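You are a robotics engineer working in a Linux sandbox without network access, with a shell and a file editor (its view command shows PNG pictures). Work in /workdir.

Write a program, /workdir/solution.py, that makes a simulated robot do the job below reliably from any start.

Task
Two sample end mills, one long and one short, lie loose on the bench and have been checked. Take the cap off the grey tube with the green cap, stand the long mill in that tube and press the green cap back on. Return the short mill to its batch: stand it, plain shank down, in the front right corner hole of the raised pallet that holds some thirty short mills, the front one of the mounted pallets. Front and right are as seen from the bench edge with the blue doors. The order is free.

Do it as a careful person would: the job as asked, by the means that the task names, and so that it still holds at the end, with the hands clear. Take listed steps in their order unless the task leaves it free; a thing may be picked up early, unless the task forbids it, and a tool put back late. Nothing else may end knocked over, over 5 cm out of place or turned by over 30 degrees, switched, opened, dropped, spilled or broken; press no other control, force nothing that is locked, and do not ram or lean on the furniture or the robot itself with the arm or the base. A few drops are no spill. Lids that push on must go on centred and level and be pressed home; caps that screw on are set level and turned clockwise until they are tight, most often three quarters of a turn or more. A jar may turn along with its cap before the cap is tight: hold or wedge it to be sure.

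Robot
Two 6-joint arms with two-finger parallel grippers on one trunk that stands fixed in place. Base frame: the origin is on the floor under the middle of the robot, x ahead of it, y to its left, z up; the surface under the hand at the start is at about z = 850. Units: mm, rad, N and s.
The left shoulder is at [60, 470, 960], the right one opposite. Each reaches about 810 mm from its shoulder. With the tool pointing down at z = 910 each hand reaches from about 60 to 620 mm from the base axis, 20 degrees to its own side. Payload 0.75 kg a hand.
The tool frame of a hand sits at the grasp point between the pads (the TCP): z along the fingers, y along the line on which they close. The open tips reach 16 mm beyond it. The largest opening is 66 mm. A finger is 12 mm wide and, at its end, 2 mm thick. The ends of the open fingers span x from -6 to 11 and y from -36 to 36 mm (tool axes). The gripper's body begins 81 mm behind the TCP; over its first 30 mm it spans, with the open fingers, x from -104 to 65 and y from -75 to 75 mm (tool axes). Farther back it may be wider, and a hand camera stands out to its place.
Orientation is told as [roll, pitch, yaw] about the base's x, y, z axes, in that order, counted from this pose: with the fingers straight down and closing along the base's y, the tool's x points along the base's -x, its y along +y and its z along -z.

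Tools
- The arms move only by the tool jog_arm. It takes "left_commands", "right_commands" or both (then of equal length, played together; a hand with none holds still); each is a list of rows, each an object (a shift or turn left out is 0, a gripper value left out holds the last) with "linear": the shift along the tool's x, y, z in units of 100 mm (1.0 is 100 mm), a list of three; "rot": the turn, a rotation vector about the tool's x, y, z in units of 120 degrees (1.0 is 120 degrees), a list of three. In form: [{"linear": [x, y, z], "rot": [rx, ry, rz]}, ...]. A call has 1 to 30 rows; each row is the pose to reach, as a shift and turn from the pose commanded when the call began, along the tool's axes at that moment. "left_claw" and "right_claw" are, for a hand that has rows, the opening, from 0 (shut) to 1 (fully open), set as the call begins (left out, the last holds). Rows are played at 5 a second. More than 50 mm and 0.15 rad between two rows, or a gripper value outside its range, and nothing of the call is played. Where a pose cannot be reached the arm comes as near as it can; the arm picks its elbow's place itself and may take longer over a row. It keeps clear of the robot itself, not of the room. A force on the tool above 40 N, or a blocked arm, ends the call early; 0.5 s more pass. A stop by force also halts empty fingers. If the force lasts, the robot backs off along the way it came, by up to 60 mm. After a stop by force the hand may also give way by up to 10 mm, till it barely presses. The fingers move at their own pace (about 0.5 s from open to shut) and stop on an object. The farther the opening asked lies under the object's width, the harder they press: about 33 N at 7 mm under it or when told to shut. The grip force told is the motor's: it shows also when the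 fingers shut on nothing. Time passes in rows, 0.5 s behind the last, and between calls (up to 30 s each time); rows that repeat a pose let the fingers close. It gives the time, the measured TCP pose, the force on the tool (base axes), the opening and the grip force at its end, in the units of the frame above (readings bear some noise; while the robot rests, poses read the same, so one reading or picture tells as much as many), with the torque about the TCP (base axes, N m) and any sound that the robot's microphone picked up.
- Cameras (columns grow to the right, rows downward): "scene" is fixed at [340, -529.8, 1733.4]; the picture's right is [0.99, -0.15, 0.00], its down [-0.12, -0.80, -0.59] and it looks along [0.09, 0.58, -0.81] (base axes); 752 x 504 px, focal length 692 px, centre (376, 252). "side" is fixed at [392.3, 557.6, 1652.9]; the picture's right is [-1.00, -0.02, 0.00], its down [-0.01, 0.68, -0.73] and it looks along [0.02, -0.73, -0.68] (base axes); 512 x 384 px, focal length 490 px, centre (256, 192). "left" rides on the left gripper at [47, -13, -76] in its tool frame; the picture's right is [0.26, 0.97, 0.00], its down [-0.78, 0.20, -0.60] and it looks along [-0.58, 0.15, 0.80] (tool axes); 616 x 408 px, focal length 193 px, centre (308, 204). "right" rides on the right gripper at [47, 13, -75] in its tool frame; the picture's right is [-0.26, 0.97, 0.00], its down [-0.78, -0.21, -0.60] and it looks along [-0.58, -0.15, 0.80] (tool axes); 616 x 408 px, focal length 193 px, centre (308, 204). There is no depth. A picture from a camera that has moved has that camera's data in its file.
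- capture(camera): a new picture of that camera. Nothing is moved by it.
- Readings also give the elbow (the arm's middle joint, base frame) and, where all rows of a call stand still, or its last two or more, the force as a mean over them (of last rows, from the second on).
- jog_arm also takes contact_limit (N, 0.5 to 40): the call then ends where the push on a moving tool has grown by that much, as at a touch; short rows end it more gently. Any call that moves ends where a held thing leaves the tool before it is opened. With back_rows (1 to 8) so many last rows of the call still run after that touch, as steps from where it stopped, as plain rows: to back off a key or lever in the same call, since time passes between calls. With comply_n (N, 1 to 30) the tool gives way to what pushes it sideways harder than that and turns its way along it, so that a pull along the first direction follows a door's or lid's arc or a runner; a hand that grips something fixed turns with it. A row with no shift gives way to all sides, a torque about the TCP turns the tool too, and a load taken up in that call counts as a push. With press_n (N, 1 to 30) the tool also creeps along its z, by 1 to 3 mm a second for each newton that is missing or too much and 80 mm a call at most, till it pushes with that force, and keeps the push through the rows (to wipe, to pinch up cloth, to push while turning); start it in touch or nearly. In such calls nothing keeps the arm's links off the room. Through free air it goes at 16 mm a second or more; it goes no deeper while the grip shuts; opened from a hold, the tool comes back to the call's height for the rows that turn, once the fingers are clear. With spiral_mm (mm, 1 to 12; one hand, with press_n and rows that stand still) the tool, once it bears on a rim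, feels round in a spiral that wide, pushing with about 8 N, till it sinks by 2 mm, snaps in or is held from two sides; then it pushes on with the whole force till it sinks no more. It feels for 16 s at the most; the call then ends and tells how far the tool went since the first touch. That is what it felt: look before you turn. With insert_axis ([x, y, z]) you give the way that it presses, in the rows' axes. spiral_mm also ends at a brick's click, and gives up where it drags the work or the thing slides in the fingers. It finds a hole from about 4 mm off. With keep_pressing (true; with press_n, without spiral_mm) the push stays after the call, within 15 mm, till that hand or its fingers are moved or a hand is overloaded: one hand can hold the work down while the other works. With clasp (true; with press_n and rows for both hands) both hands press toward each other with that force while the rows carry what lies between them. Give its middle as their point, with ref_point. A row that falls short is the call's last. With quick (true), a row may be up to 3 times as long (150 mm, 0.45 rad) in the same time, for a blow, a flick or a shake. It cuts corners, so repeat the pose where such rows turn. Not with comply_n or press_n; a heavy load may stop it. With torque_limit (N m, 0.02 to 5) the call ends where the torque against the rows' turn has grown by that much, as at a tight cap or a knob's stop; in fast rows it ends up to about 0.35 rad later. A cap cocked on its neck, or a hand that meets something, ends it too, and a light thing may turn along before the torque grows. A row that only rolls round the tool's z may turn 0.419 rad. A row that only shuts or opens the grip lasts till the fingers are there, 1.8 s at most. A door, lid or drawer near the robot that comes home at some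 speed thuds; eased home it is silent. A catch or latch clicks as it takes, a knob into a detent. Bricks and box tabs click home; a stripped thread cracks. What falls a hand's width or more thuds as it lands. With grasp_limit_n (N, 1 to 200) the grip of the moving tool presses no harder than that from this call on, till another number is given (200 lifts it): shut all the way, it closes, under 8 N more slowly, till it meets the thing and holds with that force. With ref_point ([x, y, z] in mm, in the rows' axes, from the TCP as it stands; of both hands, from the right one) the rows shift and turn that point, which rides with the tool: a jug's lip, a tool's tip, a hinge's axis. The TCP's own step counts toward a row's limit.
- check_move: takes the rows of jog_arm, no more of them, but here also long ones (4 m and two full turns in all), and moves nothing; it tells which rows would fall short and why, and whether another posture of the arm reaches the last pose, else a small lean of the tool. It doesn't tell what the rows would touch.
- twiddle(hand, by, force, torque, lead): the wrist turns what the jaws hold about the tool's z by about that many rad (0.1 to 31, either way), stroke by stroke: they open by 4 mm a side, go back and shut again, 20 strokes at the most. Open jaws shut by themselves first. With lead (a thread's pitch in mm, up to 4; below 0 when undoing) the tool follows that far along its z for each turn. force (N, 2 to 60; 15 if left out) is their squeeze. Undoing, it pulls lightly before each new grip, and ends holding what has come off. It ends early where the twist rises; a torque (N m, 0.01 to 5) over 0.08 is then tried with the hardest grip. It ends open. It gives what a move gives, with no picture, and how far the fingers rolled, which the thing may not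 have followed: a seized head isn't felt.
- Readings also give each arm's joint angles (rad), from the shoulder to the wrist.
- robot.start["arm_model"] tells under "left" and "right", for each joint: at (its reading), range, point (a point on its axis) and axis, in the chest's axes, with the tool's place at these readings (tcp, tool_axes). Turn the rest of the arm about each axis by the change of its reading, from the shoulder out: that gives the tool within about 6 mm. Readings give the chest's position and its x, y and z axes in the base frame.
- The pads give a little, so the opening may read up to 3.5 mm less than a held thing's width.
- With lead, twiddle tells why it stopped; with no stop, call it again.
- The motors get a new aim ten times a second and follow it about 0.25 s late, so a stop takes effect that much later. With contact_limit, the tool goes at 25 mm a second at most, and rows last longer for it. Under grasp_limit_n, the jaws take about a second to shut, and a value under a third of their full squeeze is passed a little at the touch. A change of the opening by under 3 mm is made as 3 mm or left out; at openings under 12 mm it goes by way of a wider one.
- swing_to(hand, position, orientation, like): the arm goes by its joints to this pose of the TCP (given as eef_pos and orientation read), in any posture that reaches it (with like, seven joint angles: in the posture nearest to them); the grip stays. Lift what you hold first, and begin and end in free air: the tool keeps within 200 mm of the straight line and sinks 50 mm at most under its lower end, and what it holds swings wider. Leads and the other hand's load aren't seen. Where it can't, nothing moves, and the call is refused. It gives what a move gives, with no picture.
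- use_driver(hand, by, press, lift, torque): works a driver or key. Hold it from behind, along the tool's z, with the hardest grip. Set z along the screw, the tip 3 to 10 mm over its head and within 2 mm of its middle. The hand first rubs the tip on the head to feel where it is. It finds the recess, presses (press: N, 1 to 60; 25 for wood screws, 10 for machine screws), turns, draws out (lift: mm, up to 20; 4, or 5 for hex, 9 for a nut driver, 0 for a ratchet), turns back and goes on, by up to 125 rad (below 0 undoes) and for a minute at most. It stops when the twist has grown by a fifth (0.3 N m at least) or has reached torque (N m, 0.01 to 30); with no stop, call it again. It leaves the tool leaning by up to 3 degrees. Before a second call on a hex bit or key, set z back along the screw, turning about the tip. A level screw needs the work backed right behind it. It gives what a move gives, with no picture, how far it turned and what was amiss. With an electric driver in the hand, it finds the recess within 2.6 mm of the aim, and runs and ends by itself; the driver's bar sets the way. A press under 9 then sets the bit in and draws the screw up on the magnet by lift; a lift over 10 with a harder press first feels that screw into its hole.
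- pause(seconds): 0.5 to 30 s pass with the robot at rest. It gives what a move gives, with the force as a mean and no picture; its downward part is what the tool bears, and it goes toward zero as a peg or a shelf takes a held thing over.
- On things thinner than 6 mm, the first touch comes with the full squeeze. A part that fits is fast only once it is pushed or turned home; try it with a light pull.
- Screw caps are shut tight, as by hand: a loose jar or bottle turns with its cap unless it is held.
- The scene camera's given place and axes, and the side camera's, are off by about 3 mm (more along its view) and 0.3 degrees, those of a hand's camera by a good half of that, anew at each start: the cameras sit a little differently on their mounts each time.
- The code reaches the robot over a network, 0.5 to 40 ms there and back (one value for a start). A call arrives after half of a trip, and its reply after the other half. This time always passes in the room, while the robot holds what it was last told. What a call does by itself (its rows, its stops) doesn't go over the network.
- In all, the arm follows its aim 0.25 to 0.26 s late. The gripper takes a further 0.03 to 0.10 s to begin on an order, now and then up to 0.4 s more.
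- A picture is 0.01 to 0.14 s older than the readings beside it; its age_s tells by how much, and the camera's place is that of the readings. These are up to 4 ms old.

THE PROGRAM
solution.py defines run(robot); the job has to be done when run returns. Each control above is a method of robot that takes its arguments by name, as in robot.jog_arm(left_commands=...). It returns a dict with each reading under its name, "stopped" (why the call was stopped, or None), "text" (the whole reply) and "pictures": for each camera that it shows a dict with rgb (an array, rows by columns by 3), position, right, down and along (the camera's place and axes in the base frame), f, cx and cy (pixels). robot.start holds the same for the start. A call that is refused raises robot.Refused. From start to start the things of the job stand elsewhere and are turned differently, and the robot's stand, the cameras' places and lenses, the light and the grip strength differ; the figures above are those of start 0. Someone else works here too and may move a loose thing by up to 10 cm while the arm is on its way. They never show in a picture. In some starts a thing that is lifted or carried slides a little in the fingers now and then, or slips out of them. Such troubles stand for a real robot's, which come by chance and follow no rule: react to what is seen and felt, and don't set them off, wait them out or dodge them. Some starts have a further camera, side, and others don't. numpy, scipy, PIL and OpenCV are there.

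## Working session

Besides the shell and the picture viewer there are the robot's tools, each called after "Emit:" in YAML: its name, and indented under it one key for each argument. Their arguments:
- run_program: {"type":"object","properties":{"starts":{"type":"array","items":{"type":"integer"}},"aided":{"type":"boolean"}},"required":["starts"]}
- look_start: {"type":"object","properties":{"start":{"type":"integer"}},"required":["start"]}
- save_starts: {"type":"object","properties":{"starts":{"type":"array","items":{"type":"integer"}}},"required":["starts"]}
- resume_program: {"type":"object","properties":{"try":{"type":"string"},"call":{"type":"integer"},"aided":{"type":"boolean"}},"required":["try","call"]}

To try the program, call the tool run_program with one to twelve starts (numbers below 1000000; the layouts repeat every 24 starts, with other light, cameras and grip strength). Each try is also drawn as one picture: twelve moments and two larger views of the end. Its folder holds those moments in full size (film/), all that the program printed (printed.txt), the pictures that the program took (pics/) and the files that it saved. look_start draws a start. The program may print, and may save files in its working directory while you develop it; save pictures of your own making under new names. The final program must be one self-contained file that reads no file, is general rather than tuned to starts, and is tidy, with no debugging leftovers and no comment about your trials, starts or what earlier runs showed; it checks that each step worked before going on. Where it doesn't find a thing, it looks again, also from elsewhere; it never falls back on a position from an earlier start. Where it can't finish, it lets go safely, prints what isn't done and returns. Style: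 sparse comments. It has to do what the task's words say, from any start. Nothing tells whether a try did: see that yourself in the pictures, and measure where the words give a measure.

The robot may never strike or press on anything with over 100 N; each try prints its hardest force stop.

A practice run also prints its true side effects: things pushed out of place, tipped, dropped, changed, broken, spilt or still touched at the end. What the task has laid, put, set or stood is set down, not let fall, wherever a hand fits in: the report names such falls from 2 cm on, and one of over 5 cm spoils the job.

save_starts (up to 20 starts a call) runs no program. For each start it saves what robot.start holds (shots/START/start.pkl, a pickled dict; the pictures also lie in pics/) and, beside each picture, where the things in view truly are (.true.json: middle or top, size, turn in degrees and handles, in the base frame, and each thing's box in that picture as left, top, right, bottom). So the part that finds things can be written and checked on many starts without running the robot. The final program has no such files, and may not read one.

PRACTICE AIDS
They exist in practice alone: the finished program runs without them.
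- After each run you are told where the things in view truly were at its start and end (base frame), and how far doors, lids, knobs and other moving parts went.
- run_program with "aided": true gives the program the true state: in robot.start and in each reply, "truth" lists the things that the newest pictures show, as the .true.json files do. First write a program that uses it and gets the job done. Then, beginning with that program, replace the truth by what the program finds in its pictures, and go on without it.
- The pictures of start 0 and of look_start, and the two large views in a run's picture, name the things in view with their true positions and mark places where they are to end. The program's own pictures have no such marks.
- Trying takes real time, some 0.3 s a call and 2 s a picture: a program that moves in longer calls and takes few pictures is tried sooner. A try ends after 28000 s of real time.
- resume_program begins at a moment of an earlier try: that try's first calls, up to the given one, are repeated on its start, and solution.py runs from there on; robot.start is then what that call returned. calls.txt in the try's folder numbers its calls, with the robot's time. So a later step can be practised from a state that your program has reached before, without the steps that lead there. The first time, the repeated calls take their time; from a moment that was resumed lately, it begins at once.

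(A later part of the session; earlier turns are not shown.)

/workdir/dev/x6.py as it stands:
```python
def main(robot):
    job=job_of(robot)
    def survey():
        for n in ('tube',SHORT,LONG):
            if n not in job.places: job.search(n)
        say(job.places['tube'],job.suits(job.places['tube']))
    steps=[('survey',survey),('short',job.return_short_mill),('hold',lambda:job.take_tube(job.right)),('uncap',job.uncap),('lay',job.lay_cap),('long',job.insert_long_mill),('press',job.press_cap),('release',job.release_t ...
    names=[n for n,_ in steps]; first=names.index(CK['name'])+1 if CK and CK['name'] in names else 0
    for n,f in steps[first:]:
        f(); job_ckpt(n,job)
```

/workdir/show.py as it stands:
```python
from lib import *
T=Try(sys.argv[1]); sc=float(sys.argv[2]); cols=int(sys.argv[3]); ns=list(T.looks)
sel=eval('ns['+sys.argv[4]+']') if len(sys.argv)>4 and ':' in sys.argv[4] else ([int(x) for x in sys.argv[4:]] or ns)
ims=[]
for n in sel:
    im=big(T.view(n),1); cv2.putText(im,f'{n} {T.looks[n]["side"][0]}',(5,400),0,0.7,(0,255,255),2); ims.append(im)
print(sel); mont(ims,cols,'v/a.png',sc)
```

Emit:
resume_program:
  try: "007_start3"
  call: 156
  aided: true

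```text
start 3: the program ran to its end; ended at 458 s after 269 calls; force stops 0; side effects: none; picture: runs/013_start3/film.png
truly, at the start (base frame, mm): long tool tube middle [396.0, 20.0, 917.0], turned -120.0 degrees; long sample mill middle [341.0, 150.0, 855.0], turned -90.0 degrees; tube top [396.0, 20.0, 854.0], turned -120.0 degrees; short sample mill middle [360.0, -120.0, 855.0], turned -90.0 degrees; front pallet front right hole top [631.0, -107.0, 977.0], turned -90.0 degrees; tube cap middle [396.0, 20.0, 980.0], turned -120.0 degrees; short end mill middle [631.0, -47.0, 1021.0], turned 157.0 degrees; short end mill middle [631.0, -27.0, 1021.0], turned -108.0 degrees; short end mill middle [631.0, -7.0, 1021.0], turned 136.0 degrees; short end mill middle [651.0, -46.0, 1021.0], turned -174.0 degrees; short end mill middle [651.0, -27.0, 1021.0], turned 79.0 degrees; short end mill middle [651.0, -7.0, 1021.0], turned 82.0 degrees; short end mill middle [671.0, -47.0, 1021.0], turned -128.0 degrees; short end mill middle [671.0, -27.0, 1021.0], turned 44.0 degrees; short end mill middle [671.0, -7.0, 1021.0], turned 147.0 degrees; short end mill middle [691.0, -67.0, 1021.0], turned 159.0 degrees
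truly, at the end (base frame, mm): long tool tube middle [394.0, 17.0, 917.0], turned -120.0 degrees; long sample mill middle [396.0, 14.0, 918.0], turned 34.0 degrees; tube top [394.0, 17.0, 854.0], turned -120.0 degrees; short sample mill middle [631.0, -107.0, 1021.0], turned 107.0 degrees; front pallet front right hole top [631.0, -107.0, 977.0], turned -90.0 degrees; tube cap middle [394.0, 17.0, 980.0], turned -119.0 degrees; short end mill middle [631.0, -7.0, 1021.0], turned 136.0 degrees; short end mill middle [631.0, -27.0, 1021.0], turned -108.0 degrees; short end mill middle [631.0, -47.0, 1021.0], turned 157.0 degrees; short end mill middle [651.0, -7.0, 1021.0], turned 82.0 degrees; short end mill middle [651.0, -27.0, 1021.0], turned 79.0 degrees; short end mill middle [651.0, -46.0, 1021.0], turned -174.0 degrees; short end mill middle [671.0, -7.0, 1021.0], turned 147.0 degrees; short end mill middle [671.0, -27.0, 1021.0], turned 44.0 degrees; short end mill middle [671.0, -47.0, 1021.0], turned -128.0 degrees; short end mill middle [691.0, -7.0, 1021.0], turned 86.0 degrees
truly, parts that move: measure key slides from 0 (shut) to 4 (open) mm: -0 at the start, -0 to -0 on the way, -0 at the end; gauge probe slides from 0 (shut) to 80 (open) mm: 0 at the start, 0 to 0 on the way, 0 at the end
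[17] [-235.3  126.4  850. ] True
[56] held 89.00 0.75 0.29 0.59 1.00
[59] held 89.00 -0.25 0.57 0.65 1.00
[65] in [-1.6 -0.6 -8. ]
[69] held 89.00 0.25 -2.86 0.65 1.25
[73] in [-1.8 -0.9 -6.7]
[80] held 89.00 0.25 -4.58 0.68 -0.27
[86] in [0.5 0.2 2.3]
[87] down [-0.3  0.1 -1.8]
[91] stands (np.float64(-6.0), np.float64(0.005000000000000088), np.float64(0.1650761448116505), np.float64(38.25))
[119] tube [-235.9  130.9  980. ] 0.62
[124] tube [-238.7  128.1  977. ] 0.49
[129] held tube [-238.8  127.9  976.4] 0.34
[135] cap [-233.8  125.4  979. ] 0.74
[145] pull 6 [ 0.9 -2.5  8. ] [ 1.1 -1.3 -1.7] 
[151] rim [-237.7  126.2  979.6] [ 3.1 -2.2  3.6] 1.00
[157] lay 0.68
[185] held 128.00 -3.25 0.00 0.63 4.00
[187] over [-0.4  0.4 -0.4]
[189] held 128.00 0.00 -0.29 0.58 -6.50
[193] over [ 1.3 -0.4  4. ]
[197] down [-2.2  3.3 -7.3]
[217] cap [-198.1  212.1  854.9] 0.91
[236] err [ 1.  -0.4 28.7] [-1.6  0.5 29.6] [ 1.  -1.4 -1.1] [ 0.5 -0.2 -0.9] [0.6 1.  0.3]
[242] err [ 1.6 -2.1 28.8] [-0.9 -1.3 30.8] [ 0.8 -1.3 -1. ] [ 0.4 -0.2 -0.8] [0.6 1.  0.3]
[247] err [ 2.4 -0.8  9.8] [-1.3 -1.3  8.4] [ 0.8 -0.2 -0.7] [-0.4  0.6  0.2] [0.5 0.5 0.3]
[252] err [ 2.5 -2.4 13.4] [-0.8 -0.7 14.7] [ 1.2 -0.8 -0.8] [-0.5  0.8  0.2] [0.6 0.5 0.2]
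[256] err [ 1.  -0.8 -6.5] [ 0.1 -0.8 -1.9] [ 0.5 -0.5 -0.3] [ 0.5 -0.6  3.7] [0.6 0.4 0.2]
[256] on [ 0.1  0.1 14.7] [-0.6  0.5  0.2] [ 0.6 -0.4 -1.9]
[263] err [ 0.7 -0.8 -6.2] [-0.4 -0.9 -4.4] [-0.  -0.1  0. ] [0.5 0.1 2.1] [0.6 0.4 0.2]
[263] pressed 14 heard: snap [ 0.2 -0.3 -4.4]
```

```bash
cd /workdir
python show.py 013 0.62 5
```

```text
[5, 13, 17, 26, 30, 34, 49, 56, 59, 69, 80, 91, 103, 107, 111, 119, 124, 129, 135, 142, 143, 150, 151, 164, 178, 179, 184, 185, 189, 195, 196, 199, 200, 204, 205, 211, 217, 228, 235, 236, 241, 242, 246, 247, 251, 252, 255, 256, 262, 263, 267]
```

View /workdir/v/a.png

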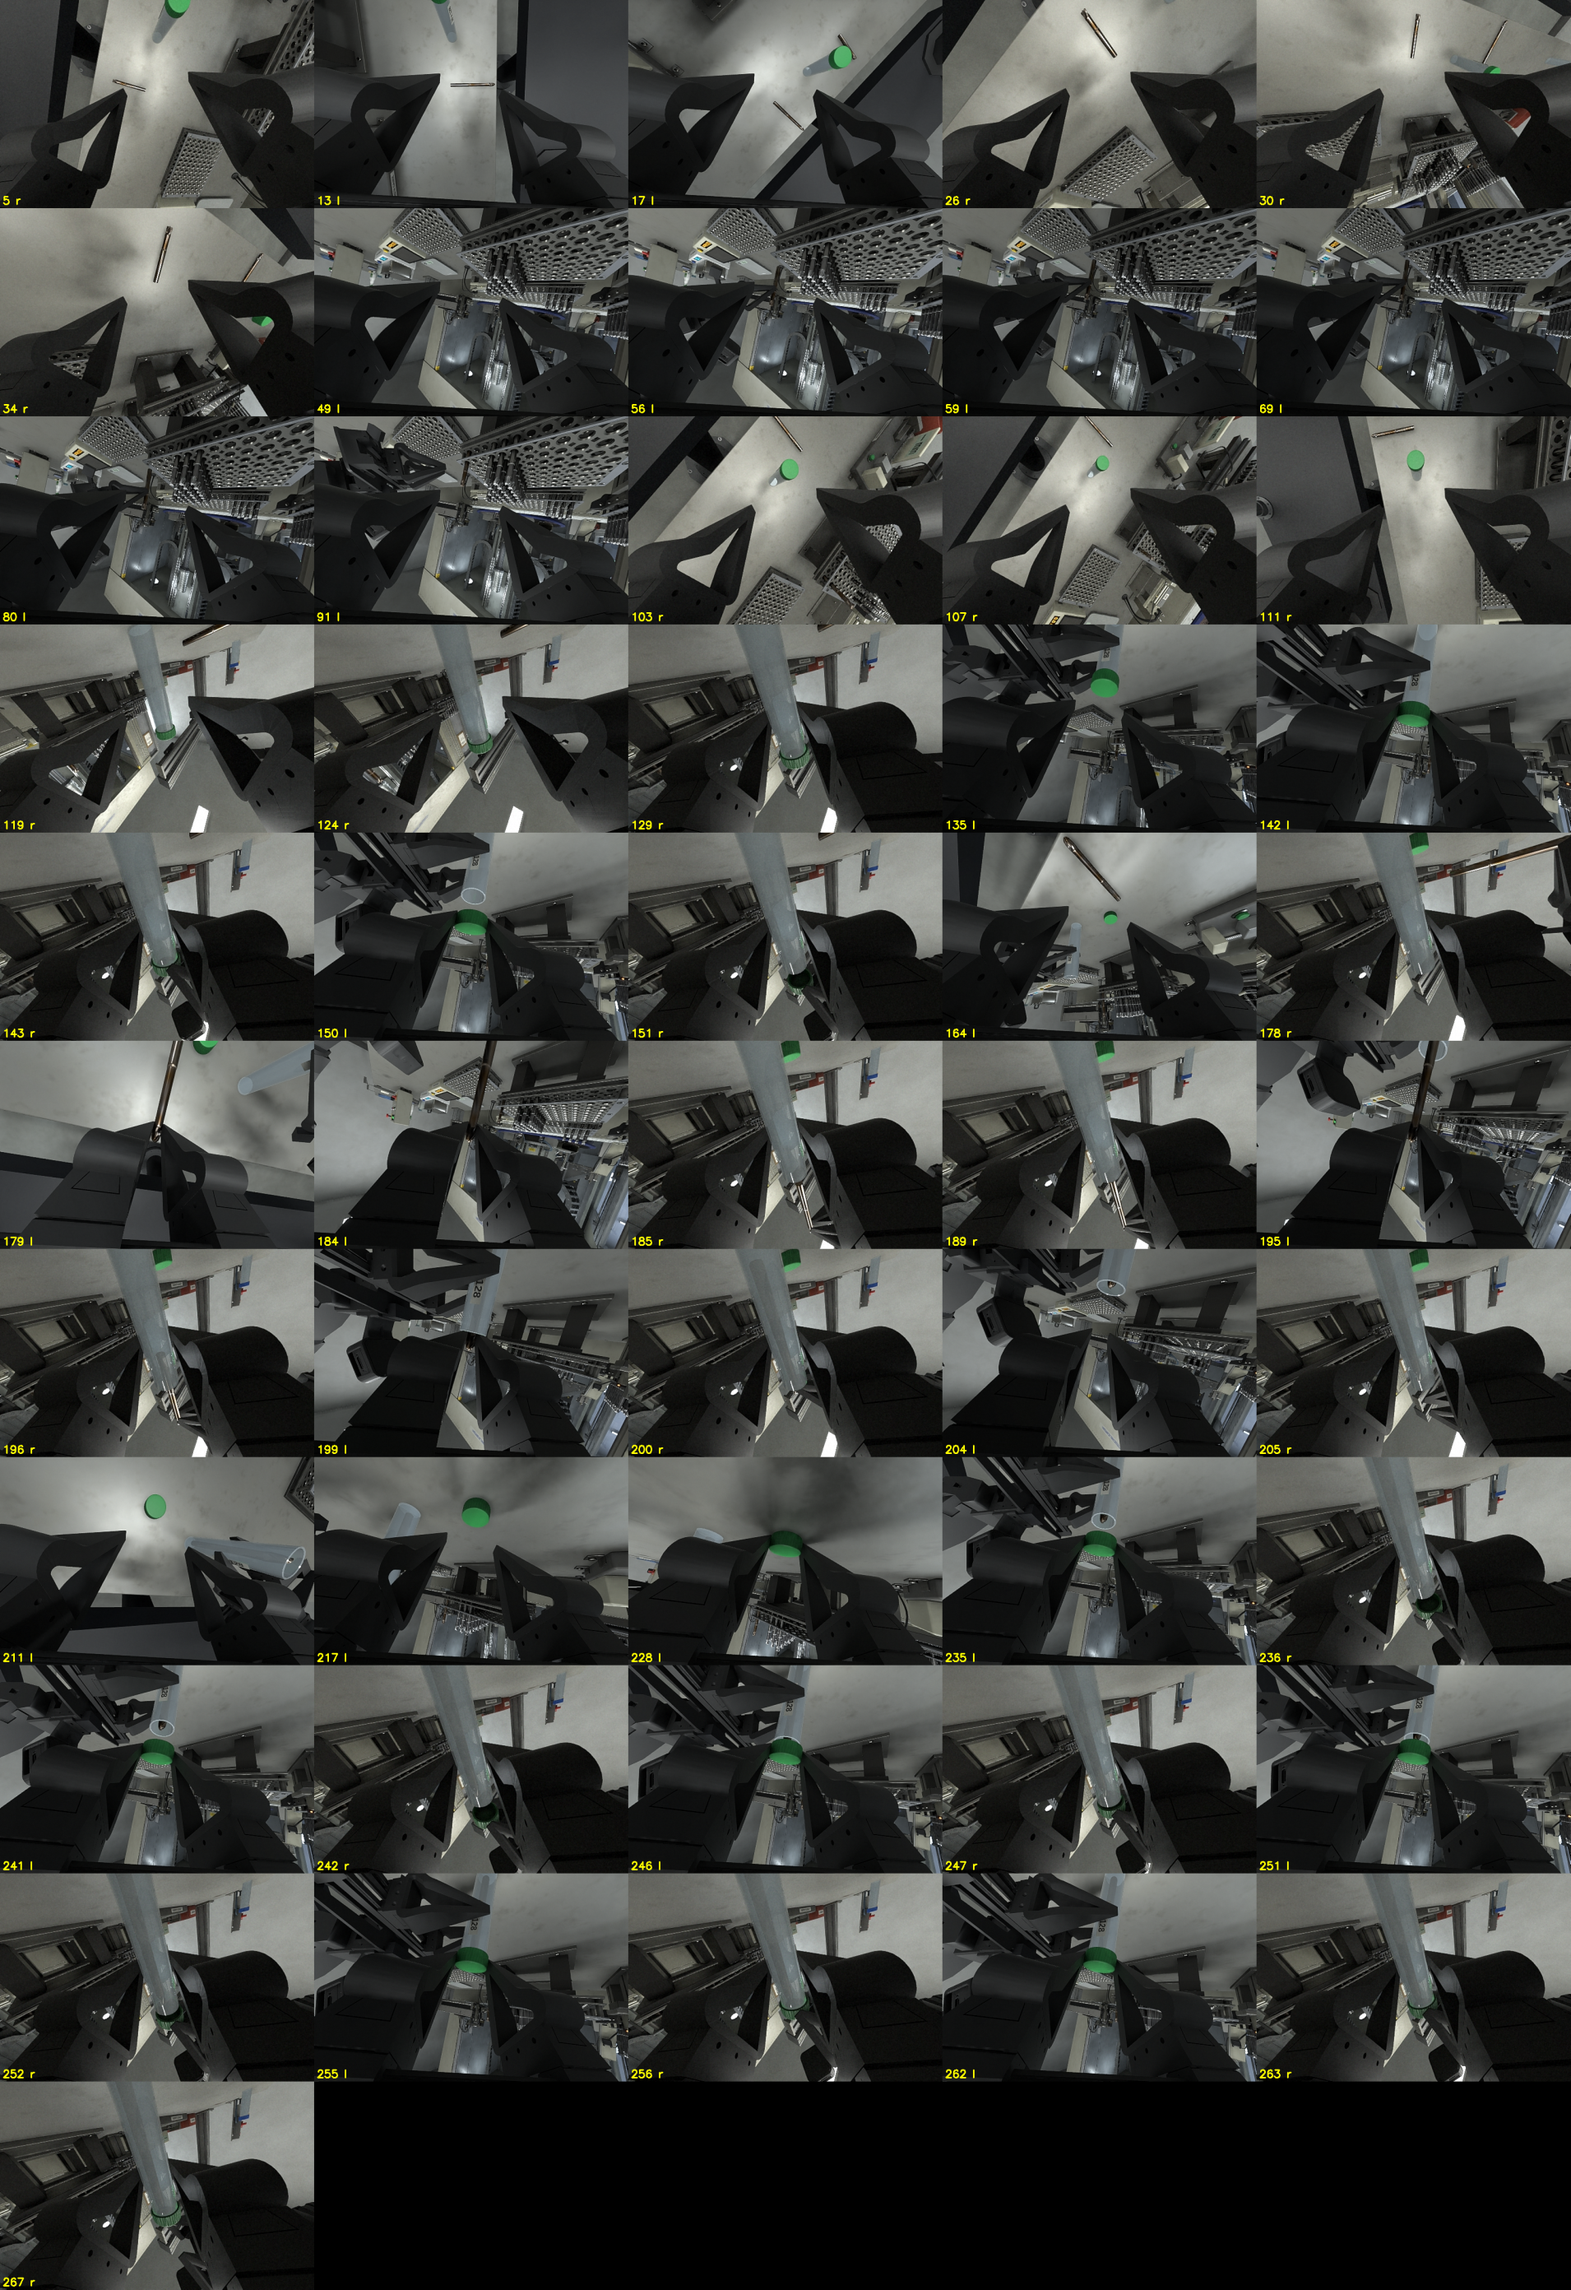

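```bash
cd /workdir && ls && wc -l src/*.py dev/*.py
```

```text
base.py
build.py
cal.pkl
cal2.pkl
cal3.pkl
crop.py
dev
e1.py
e2.py
e3.py
lib.py
mont.py
pal.py
pics
runs
shots
show.py
solution.py
src
start0
summ.py
t1.py
t10.py
t11.py
t12.py
t13.py
t14.py
t15.py
t16.py
t17.py
t18.py
t19.py
t2.py
t20.py
t21.py
t22.py
t23.py
t24.py
t25.py
t26.py
t27.py
t28.py
t29.py
t3.py
t30.py
t31.py
t32.py
t33.py
t34.py
t35.py
t36.py
t37.py
t4.py
t5.py
t6.py
t7.py
t8.py
t9.py
v
vt.py
  142 src/a_geometry.py
  126 src/b_pallet.py
  137 src/c_kinematics.py
  244 src/d_arm.py
  108 src/e_calibrate.py
  176 src/f_sight.py
  420 src/g_job.py
   56 dev/logger.py
   14 dev/x1.py
   35 dev/x2.py
   33 dev/x3.py
   19 dev/x4.py
   22 dev/x5.py
   10 dev/x6.py
 1542 total
```

```bash
cd /workdir && cat src/a_geometry.py src/b_pallet.py src/c_kinematics.py
```

```text
"""Pack the long end mill into its tube and return the short one to its pallet."""
import collections
import itertools

import cv2
import numpy as np
from scipy.optimize import least_squares
from scipy.spatial.transform import Rotation

# Sizes and heights in mm.
BENCH = 850.0
MILL_R = 5.0
LONG, SHORT = 128.0, 89.0
TUBE_R, RIM_R, TUBE_H = 14.0, 13.3, 134.0
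CAP_R, CAP_H, CAP_OVERLAP = 16.25, 14.0, 11.0
PLATE, HOLE_DEPTH, PITCH, COLUMNS, ROWS = BENCH + 161.0, 34.0, 20.0, 8, 12

X, Y, Z = np.eye(3)
DOWN = np.diag([-1.0, 1.0, -1.0])


class Trouble(Exception):
    """A step did not work and may be tried again."""


def unit(v):
    v = np.asarray(v, float)
    return v / np.linalg.norm(v, axis=-1, keepdims=True)


def turn(vector):
    return Rotation.from_rotvec(vector).as_matrix()


def turn_of(matrix):
    return Rotation.from_matrix(matrix).as_rotvec()


def about(i, j, angle):
    c, s = np.cos(angle), np.sin(angle)
    matrix = np.zeros(np.shape(angle) + (3, 3))
    matrix[..., i, i], matrix[..., j, j], matrix[..., j, i], matrix[..., i, j] = c, c, s, -s
    matrix[..., 3 - i - j, 3 - i - j] = 1
    return matrix


def about_y(angle):
    return about(2, 0, angle)


def about_z(angle):
    return about(0, 1, angle)


def heading(a):
    return np.array([np.cos(a), np.sin(a), 0.0])


def bearing(v):
    return np.arctan2(v[1], v[0])


def wrap(a):
    return (a + np.pi) % (2 * np.pi) - np.pi


def at_height(p, z):
    return np.array([p[0], p[1], z], float)


def axes(z, x):
    """Tool axes with the fingers along z and the camera side toward x."""
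    z = unit(z)
    x = unit(np.asarray(x, float) - z * np.dot(x, z))
    return np.column_stack([x, np.cross(z, x), z])


def aimed(yaw, dip):
    """Tool axes pointing along yaw and dip below level, the camera underneath."""
    h = heading(yaw)
    return axes(h * np.cos(dip) - Z * np.sin(dip), -h * np.sin(dip) - Z * np.cos(dip))


class View:
    """A picture with the pose of its camera."""

    def __init__(self, rgb, position, rotation, focal, centre):
        self.rgb, self.p, self.R, self.f, self.c = rgb, position, rotation, focal, centre

    @classmethod
    def of(cls, picture):
        u, _, vt = np.linalg.svd(np.column_stack([picture[k] for k in ("right", "down", "along")]))
        centre = np.array([picture["cx"], picture["cy"]], float) - 0.5
        return cls(np.asarray(picture["rgb"]), np.array(picture["position"], float), u @ vt, picture["f"], centre)

    def placed(self, position, rotation):
        return View(self.rgb, position, rotation, self.f, self.c)

    def nudged(self, by):
        return self.placed(self.p + by[:3], turn(by[3:]) @ self.R)

    def grey(self):
        return self.rgb.astype(np.float32).mean(axis=2)

    def project(self, points):
        q = (np.asarray(points, float) - self.p) @ self.R
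        return q[..., :2] / np.maximum(q[..., 2:], 1e-3) * self.f + self.c

    def shows(self, points, margin=1):
        uv = self.project(points)
        return ((uv >= margin) & (uv <= np.array(self.rgb.shape[1::-1]) - 1 - margin)).all(axis=-1)

    def rays(self, pixels):
        xy = (np.asarray(pixels, float) - self.c) / self.f
        return unit(np.concatenate([xy, np.ones_like(xy[..., :1])], axis=-1) @ self.R.T)

    def on_level(self, pixels, z):
        d = self.rays(pixels)
        return self.p + d * (z - self.p[2]) / np.minimum(d[..., 2:], -1e-6)

    def sample(self, image, points):
        uv = np.clip(self.project(points), -1e4, 1e4).astype(np.float32)
        return cv2.remap(image, uv[..., 0], uv[..., 1], cv2.INTER_LINEAR, borderMode=cv2.BORDER_REPLICATE)

    def scale(self, point):
        """Pixels per mm at a point."""
        return self.f / max((point - self.p) @ self.R[:, 2], 1.0)


def level_grid(x0, x1, y0, y1, z, step):
    x, y = np.meshgrid(np.arange(x0, x1 + step / 2, step), np.arange(y0, y1 + step / 2, step))
    return np.dstack([x, y, np.full(x.shape, z)])


def blur(image, sigma):
    return cv2.GaussianBlur(image, (0, 0), sigma)


def vertex(a, b, c):
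    """Offset of the extremum of the parabola through three samples."""
    bend = a - 2 * b + c
    return np.clip(0.5 * (a - c) / np.where(np.abs(bend) < 1e-9, 1e-9, bend), -1, 1)


# ---- The pallet. Its frame has the origin in the front right hole of the top plate.

def plate_drawing(box, step):
    """Expected brightness of the pallet's top: plate 1, openings 0, rails brighter."""
    far_x, far_y = PITCH * (COLUMNS - 0.5), PITCH * (ROWS - 0.5)
    grid, total = level_grid(*box, 0, step), 0
    for dx, dy in itertools.product((-0.33, 0, 0.33), repeat=2):
        x, y = grid[..., 0] + dx * step, grid[..., 1] + dy * step
        u, v = (x + 10) % PITCH - 10, (y + 10) % PITCH - 10
        opening = (np.hypot(u, v) < 6.9) | (np.abs(u) + np.abs(v) > 15.5)
        plate = (x > -10) & (x < far_x) & (y > -10) & (y < far_y)
        rails = (x > -13) & (x < far_x + 3) & (y > -23) & (y < far_y + 13)
        total = total + np.where(plate, 1.0 - opening, np.where(rails, 1.3, 0.55))
    return (total / 9).astype(np.float32)


def contrast(image, step):
    detail = image - blur(image, 9 / step)
    return detail / np.sqrt(blur(detail * detail, 12 / step) + 0.01)


PLATE_BOX = (-20, 160, -30, 250)
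PLATE_DRAWING = contrast(plate_drawing(PLATE_BOX, 2.5), 2.5)
CELL_DRAWING = plate_drawing((9, 31, 9, 31), 0.5)


def without_glints(patch):
    level = np.percentile(patch, 68)
    return np.maximum(np.minimum(patch, 2.2 * level - patch), 0.35 * level).astype(np.float32)


def match_holes(view, grey, reach):
    """Finds holes near where a view in the pallet's frame expects them: (cell, pixel, quality)."""
    step, found = 0.5, []
    n = int(reach / step)
    around = level_grid(-11 - reach, 11 + reach, -11 - reach, 11 + reach, 0, step)
    for cell in itertools.product(range(COLUMNS), range(ROWS)):
        hole = at_height(np.array(cell) * PITCH, 0)
        if not view.shows(hole + around[::len(around) - 1, ::len(around) - 1]).all():
            continue
        uv = view.project([hole, hole + X, hole + Y])
        scales = np.linalg.svd(uv[1:] - uv[0])[1]
        if scales[1] < 0.25:
            continue
        drawing = blur(CELL_DRAWING, max(0.6, 0.6 / scales.mean() / step))
        fit = cv2.matchTemplate(without_glints(view.sample(grey, hole + around)), drawing, cv2.TM_CCOEFF_NORMED)
        j, i = np.unravel_index(fit.argmax(), fit.shape)
        if fit[j, i] > 0.45 and 0 < i < 2 * n and 0 < j < 2 * n:
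            shift = np.array([i + vertex(*fit[j, i - 1:i + 2]) - n, j + vertex(*fit[j - 1:j + 2, i]) - n, 0]) * step
            found.append((cell, view.project(hole + shift), fit[j, i]))
    return found


def lock_on_holes(view, grey, reaches=(5, 3, 2), slack=(12.0, 0.06)):
    """Moves a view in the pallet's frame till the holes fit. Gives it, these holes and their summed quality."""
    by = np.zeros(6)
    for reach in reaches:
        found = match_holes(view.nudged(by), grey, reach)
        if len(found) < 8:
            return None
        holes = np.array([at_height(np.array(f[0]) * PITCH, 0) for f in found])
        pixels, quality = np.array([f[1] for f in found]), np.array([f[2] for f in found])

        def misfit(b):
            off = (view.nudged(b).project(holes) - pixels) * 2 * quality[:, None] ** 2
            return np.r_[off.ravel(), 0.2 * b[:3] / slack[0], 0.2 * b[3:] / slack[1]]
        by = least_squares(misfit, by, loss="cauchy", f_scale=0.15 * reach, x_scale=[1] * 3 + [0.005] * 3).x
    view = view.nudged(by)
    good = np.linalg.norm(view.project(holes) - pixels, axis=1) < 0.7
    return (view, holes[good], quality[good].sum()) if good.sum() >= 8 else None


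def plate_scores(view, log_grey, box):
    """How well the whole plate fits with its origin at each point of a box in the view's frame."""
    grid = level_grid(*(np.array(box) + PLATE_BOX), 0, 2.5)
    seen = view.shows(grid).astype(np.float32)
    image = contrast(view.sample(log_grey, grid), 2.5) * cv2.erode(seen, np.ones((5, 5)))
    return cv2.matchTemplate(image, PLATE_DRAWING, cv2.TM_CCORR) / PLATE_DRAWING.size


def border_drawings(box):
    """The plate's border in a box, and what the box would show if the holes went on."""
    inward = np.array([40 if box[0] < 60 else -40] * 2 + [40 if box[2] < 100 else -40] * 2)
    return box, blur(plate_drawing(box, 1.0), 0.8), blur(plate_drawing(np.array(box) + inward, 1.0), 0.8)


BORDERS = ([border_drawings((x, x + 40, y, y + 38)) for x in (-18, 20, 60, 100, 118) for y in (-27, 209)] +
           [border_drawings((x, x + 27, y, y + 40)) for x in (-16, 129) for y in range(-10, 230, 40)])


def border_score(view, grey):
    """Tells the plate from its shifts by whole holes."""
    total = 0.0
    for box, border, endless in BORDERS:
        grid = level_grid(*box, 0, 1.0)
        if view.shows(grid).all():
            image = view.sample(grey, grid)
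            image = np.log(np.minimum(image, 1.15 * np.percentile(image, 80)) + 15).astype(np.float32)
            fits = [max(cv2.matchTemplate(image, t, cv2.TM_CCOEFF_NORMED)[0, 0], 0) for t in (border, endless)]
            total += float(fits[0] ** 3 - fits[1] ** 3)
    return total


def find_plate(view, box, turns):
    """Searches a box of the base frame for the plate. Gives the view in the pallet's frame, the holes
    that it shows and by how much the border tells that place from the next best."""
    grey = view.grey()
    log_grey = np.log(blur(grey, 0.7) + 12)
    lifted = view.nudged(np.r_[0, 0, -PLATE, 0, 0, 0])
    guesses = []
    for vector in turns:
        scores = plate_scores(lifted.nudged(np.r_[0, 0, 0, vector]), log_grey, box)
        j, i = np.unravel_index(scores.argmax(), scores.shape)
        guesses.append((scores[j, i], np.r_[-box[0] - 2.5 * i, -box[2] - 2.5 * j, 0, vector]))
    guesses.sort(key=lambda guess: -guess[0])
    locks = [lock for _, guess in guesses[:3] if (lock := lock_on_holes(lifted.nudged(guess), grey))]
    if not locks:
        return None
    locked = max(locks, key=lambda lock: lock[2])[0]
    shifts = [locked.nudged(np.r_[i * PITCH, j * PITCH, 0, 0, 0, 0]) for i in range(-3, 4) for j in range(-4, 5)]
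    scores = np.array([border_score(shifted, grey) for shifted in shifts])
    second, best = np.argsort(scores)[-2:]
    lock = lock_on_holes(shifts[best], grey, (2,))
    return lock and (lock[0], lock[1], (scores[best] - scores[second]) * (scores[best] > 0.9))


# ---- The arms' geometry. Joint angles count as for the right arm; the left arm's readings are mirrored.

SHOULDER = {"left": np.array([60.0, 470.0, 960.0]), "right": np.array([60.0, -470.0, 960.0])}
SIGNS = {"left": np.array([-1.0, 1, 1, -1, 1, -1]), "right": np.ones(6)}
UPPER_ARM, FOREARM, HAND = np.array([59.5, 0.0, 300.0]), 300.0, 199.8
LOW = np.array([-3.05, -1.81, 0.04, -3.05, -1.83, -3.05])
HIGH = np.array([3.05, 1.22, 3.10, 3.05, 2.19, 3.05])
TCP = np.zeros(3)
NOTHING = np.zeros((0, 4))
WIDEST = 66.0


class Model:
    """An arm with its 17 errors: shift and turn of its foot, five joint zeros, shift and turn of its camera."""

    def __init__(self, side, errors):
        self.errors = errors
        self.shoulder, self.foot = SHOULDER[side] + errors[:3], turn(errors[3:6])
        self.zeros = np.r_[0, errors[6:11]]
        self.camera_shift, self.camera_turn = errors[11:14], turn(errors[14:])

    def postures(self, p, R):
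        """The elbow-up joint readings that give a pose of the TCP."""
        wrist = (p - R[:, 2] * HAND - self.shoulder) @ self.foot
        upper, kink = np.linalg.norm(UPPER_ARM), np.arctan2(UPPER_ARM[0], UPPER_ARM[2])
        cosine = (wrist @ wrist - upper ** 2 - FOREARM ** 2) / (2 * upper * FOREARM)
        if abs(cosine) > 1:
            return []
        bend = np.arccos(cosine)
        lean = np.arctan2(np.hypot(*wrist[:2]), wrist[2]) - np.arctan2(FOREARM * np.sin(bend), upper + FOREARM * cosine)
        w = (self.foot @ about_z(bearing(wrist)) @ about_y(lean + bend)).T @ R
        return [wrap(np.array([bearing(wrist), lean - kink, bend + kink, np.arctan2(s * w[1, 2], s * w[0, 2]),
                               s * np.arccos(np.clip(w[2, 2], -1, 1)), np.arctan2(s * w[2, 1], -s * w[2, 0])])
                     - self.zeros) for s in (1, -1)]

    def solve(self, p, R, seed, at=TCP, loose=False):
        """Joint readings near seed that bring the tool's point `at` to p. If loose, the heading counts little."""
        weight = np.array([1, 1, 1, 400, 400, 6 if loose else 400])
        q = seed.copy()
        for _ in range(25):
            chain = Chain(self, q)
            point = chain.point(at)
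            miss = np.r_[p - point, turn_of(R @ chain.R.T)] * weight
            rows = np.vstack([chain.jacobian(point) * weight[:, None], 3 * np.eye(6)])
            step = np.linalg.lstsq(rows, np.r_[miss, 3 * (seed - q)], rcond=None)[0]
            q += step / max(1, np.abs(step).max() / 0.3)
            if np.abs(step).max() < 1e-5:
                break
        return q if np.linalg.norm(miss) < 4 else None


class Chain:
    """The places of an arm's links for joint readings of shape (..., 6)."""

    def __init__(self, model, q):
        q = q + model.zeros
        waist = model.foot @ about_z(q[..., 0])
        upper = waist @ about_y(q[..., 1])
        fore = upper @ about_y(q[..., 2])
        rolled = fore @ about_z(q[..., 3])
        self.R = rolled @ about_y(q[..., 4]) @ about_z(q[..., 5])
        self.shoulder = model.shoulder
        self.elbow = self.shoulder + upper @ UPPER_ARM
        self.wrist = self.elbow + fore[..., 2] * FOREARM
        self.p = self.wrist + self.R[..., 2] * HAND
        self.axes = [waist[..., 2], waist[..., 1], waist[..., 1], fore[..., 2], rolled[..., 1], self.R[..., 2]]

    def point(self, local):
        return self.p + self.R @ local

    def local(self, point):
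        return (point - self.p) @ self.R

    def jacobian(self, point):
        pivots = np.array([self.shoulder, self.shoulder, self.elbow, self.wrist, self.wrist, self.wrist])
        return np.hstack([np.cross(self.axes, point - pivots), self.axes]).T

    def spheres(self, carried):
        """The arm as rows of x, y, z, radius: the spheres carried in the tool's frame, forearm, upper arm."""
        centres = [self.p[..., None, :] + carried[:, :3] @ np.swapaxes(self.R, -1, -2)]
        share = np.linspace(0, 1, 7)[:, None]
        for a, b in ((self.wrist, self.elbow), (self.elbow, self.shoulder)):
            centres.append(a[..., None, :] + share * (b - a)[..., None, :])
        centres = np.concatenate(centres, axis=-2)
        radii = np.r_[carried[:, 3], [38] * 7, [50] * 7]
        return np.concatenate([centres, np.broadcast_to(radii[:, None], centres.shape[:-1] + (1,))], axis=-1)


def workable(q, spare=0.04, least_bend=0.5):
    return q is not None and (q > LOW + spare).all() and (q < HIGH - spare).all() and q[2] > least_bend


# ---- What the arms have to keep clear of.

FURNITURE = np.array([
    (-28, 170, -48, 268, 0, PLATE + 2),       # the raised pallet
    (-8, 150, 45, 230, 0, PLATE + 57),        # its mills
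    (50, 150, -8, 230, 0, PLATE + 57),
    (170, 900, -100, 900, 0, BENCH + 300),    # the pallets behind it
    (-62, 900, -400, -98, 0, BENCH + 42),     # the loose pallet
    (-70, 900, -900, -280, 0, BENCH + 200),   # scales
    (-45, 900, 268, 900, 0, BENCH + 140),     # gauge and slide
    (-300, -260, 655, 780, 0, BENCH + 100),   # the other tubes
    (-62, 900, 238, 900, BENCH + 415, 3000),  # the gantry
    (-105, 900, 450, 900, BENCH + 380, 3000),
], float)
# Where the tube may stand as long as it has not been seen.
ANYWHERE = np.array([(x, y, BENCH + 70, 75) for x in range(-330, -100, 70) for y in range(-130, 400, 70)])


def hand_spheres(width):
    """The gripper as rows of x, y, z, radius in the tool's frame."""
    finger = [(0, 1, 11, 6), (0, 2, 2, 8), (0, 4, -9, 11), (0, 7, -22, 15), (-8, 12, -40, 15), (8, 12, -40, 15),
              (-12, 16, -62, 20), (12, 16, -62, 20)]
    rail = [(x, y, -96, 21) for x in (-8, 18) for y in range(-60, 61, 30)]
    cover = [(x, y, z, 22) for x in (-88, -62) for y in (-11, 11) for z in (-97, -121)]
    rest = [(48, -13, -86, 21), (48, 13, -86, 21), (0, 0, -135, 44), (0, 0, -168, 42)]
    return np.array([(x, s * (width / 2 + y), z, r) for x, y, z, r in finger for s in (1, -1)] + rail + cover + rest)


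def rod_spheres(a, b, radius):
    count = int(np.linalg.norm(b - a) / (1.2 * radius)) + 2
    return np.column_stack([np.linspace(a, b, count), np.full(count, radius)])


def gap_between(spheres, others):
    """The least distance of spheres (..., n, 4) from others (..., m, 4)."""
    apart = np.linalg.norm(spheres[..., :, None, :3] - others[..., None, :, :3], axis=-1)
    return (apart - spheres[..., :, None, 3] - others[..., None, :, 3]).min(axis=(-1, -2))


def gap_to_furniture(spheres):
    centres = spheres[..., None, :3]
    outside = np.maximum(FURNITURE[:, ::2] - centres, centres - FURNITURE[:, 1::2])
    return (np.linalg.norm(np.maximum(outside, 0), axis=-1) - spheres[..., 3:]).min(axis=(-1, -2))
```

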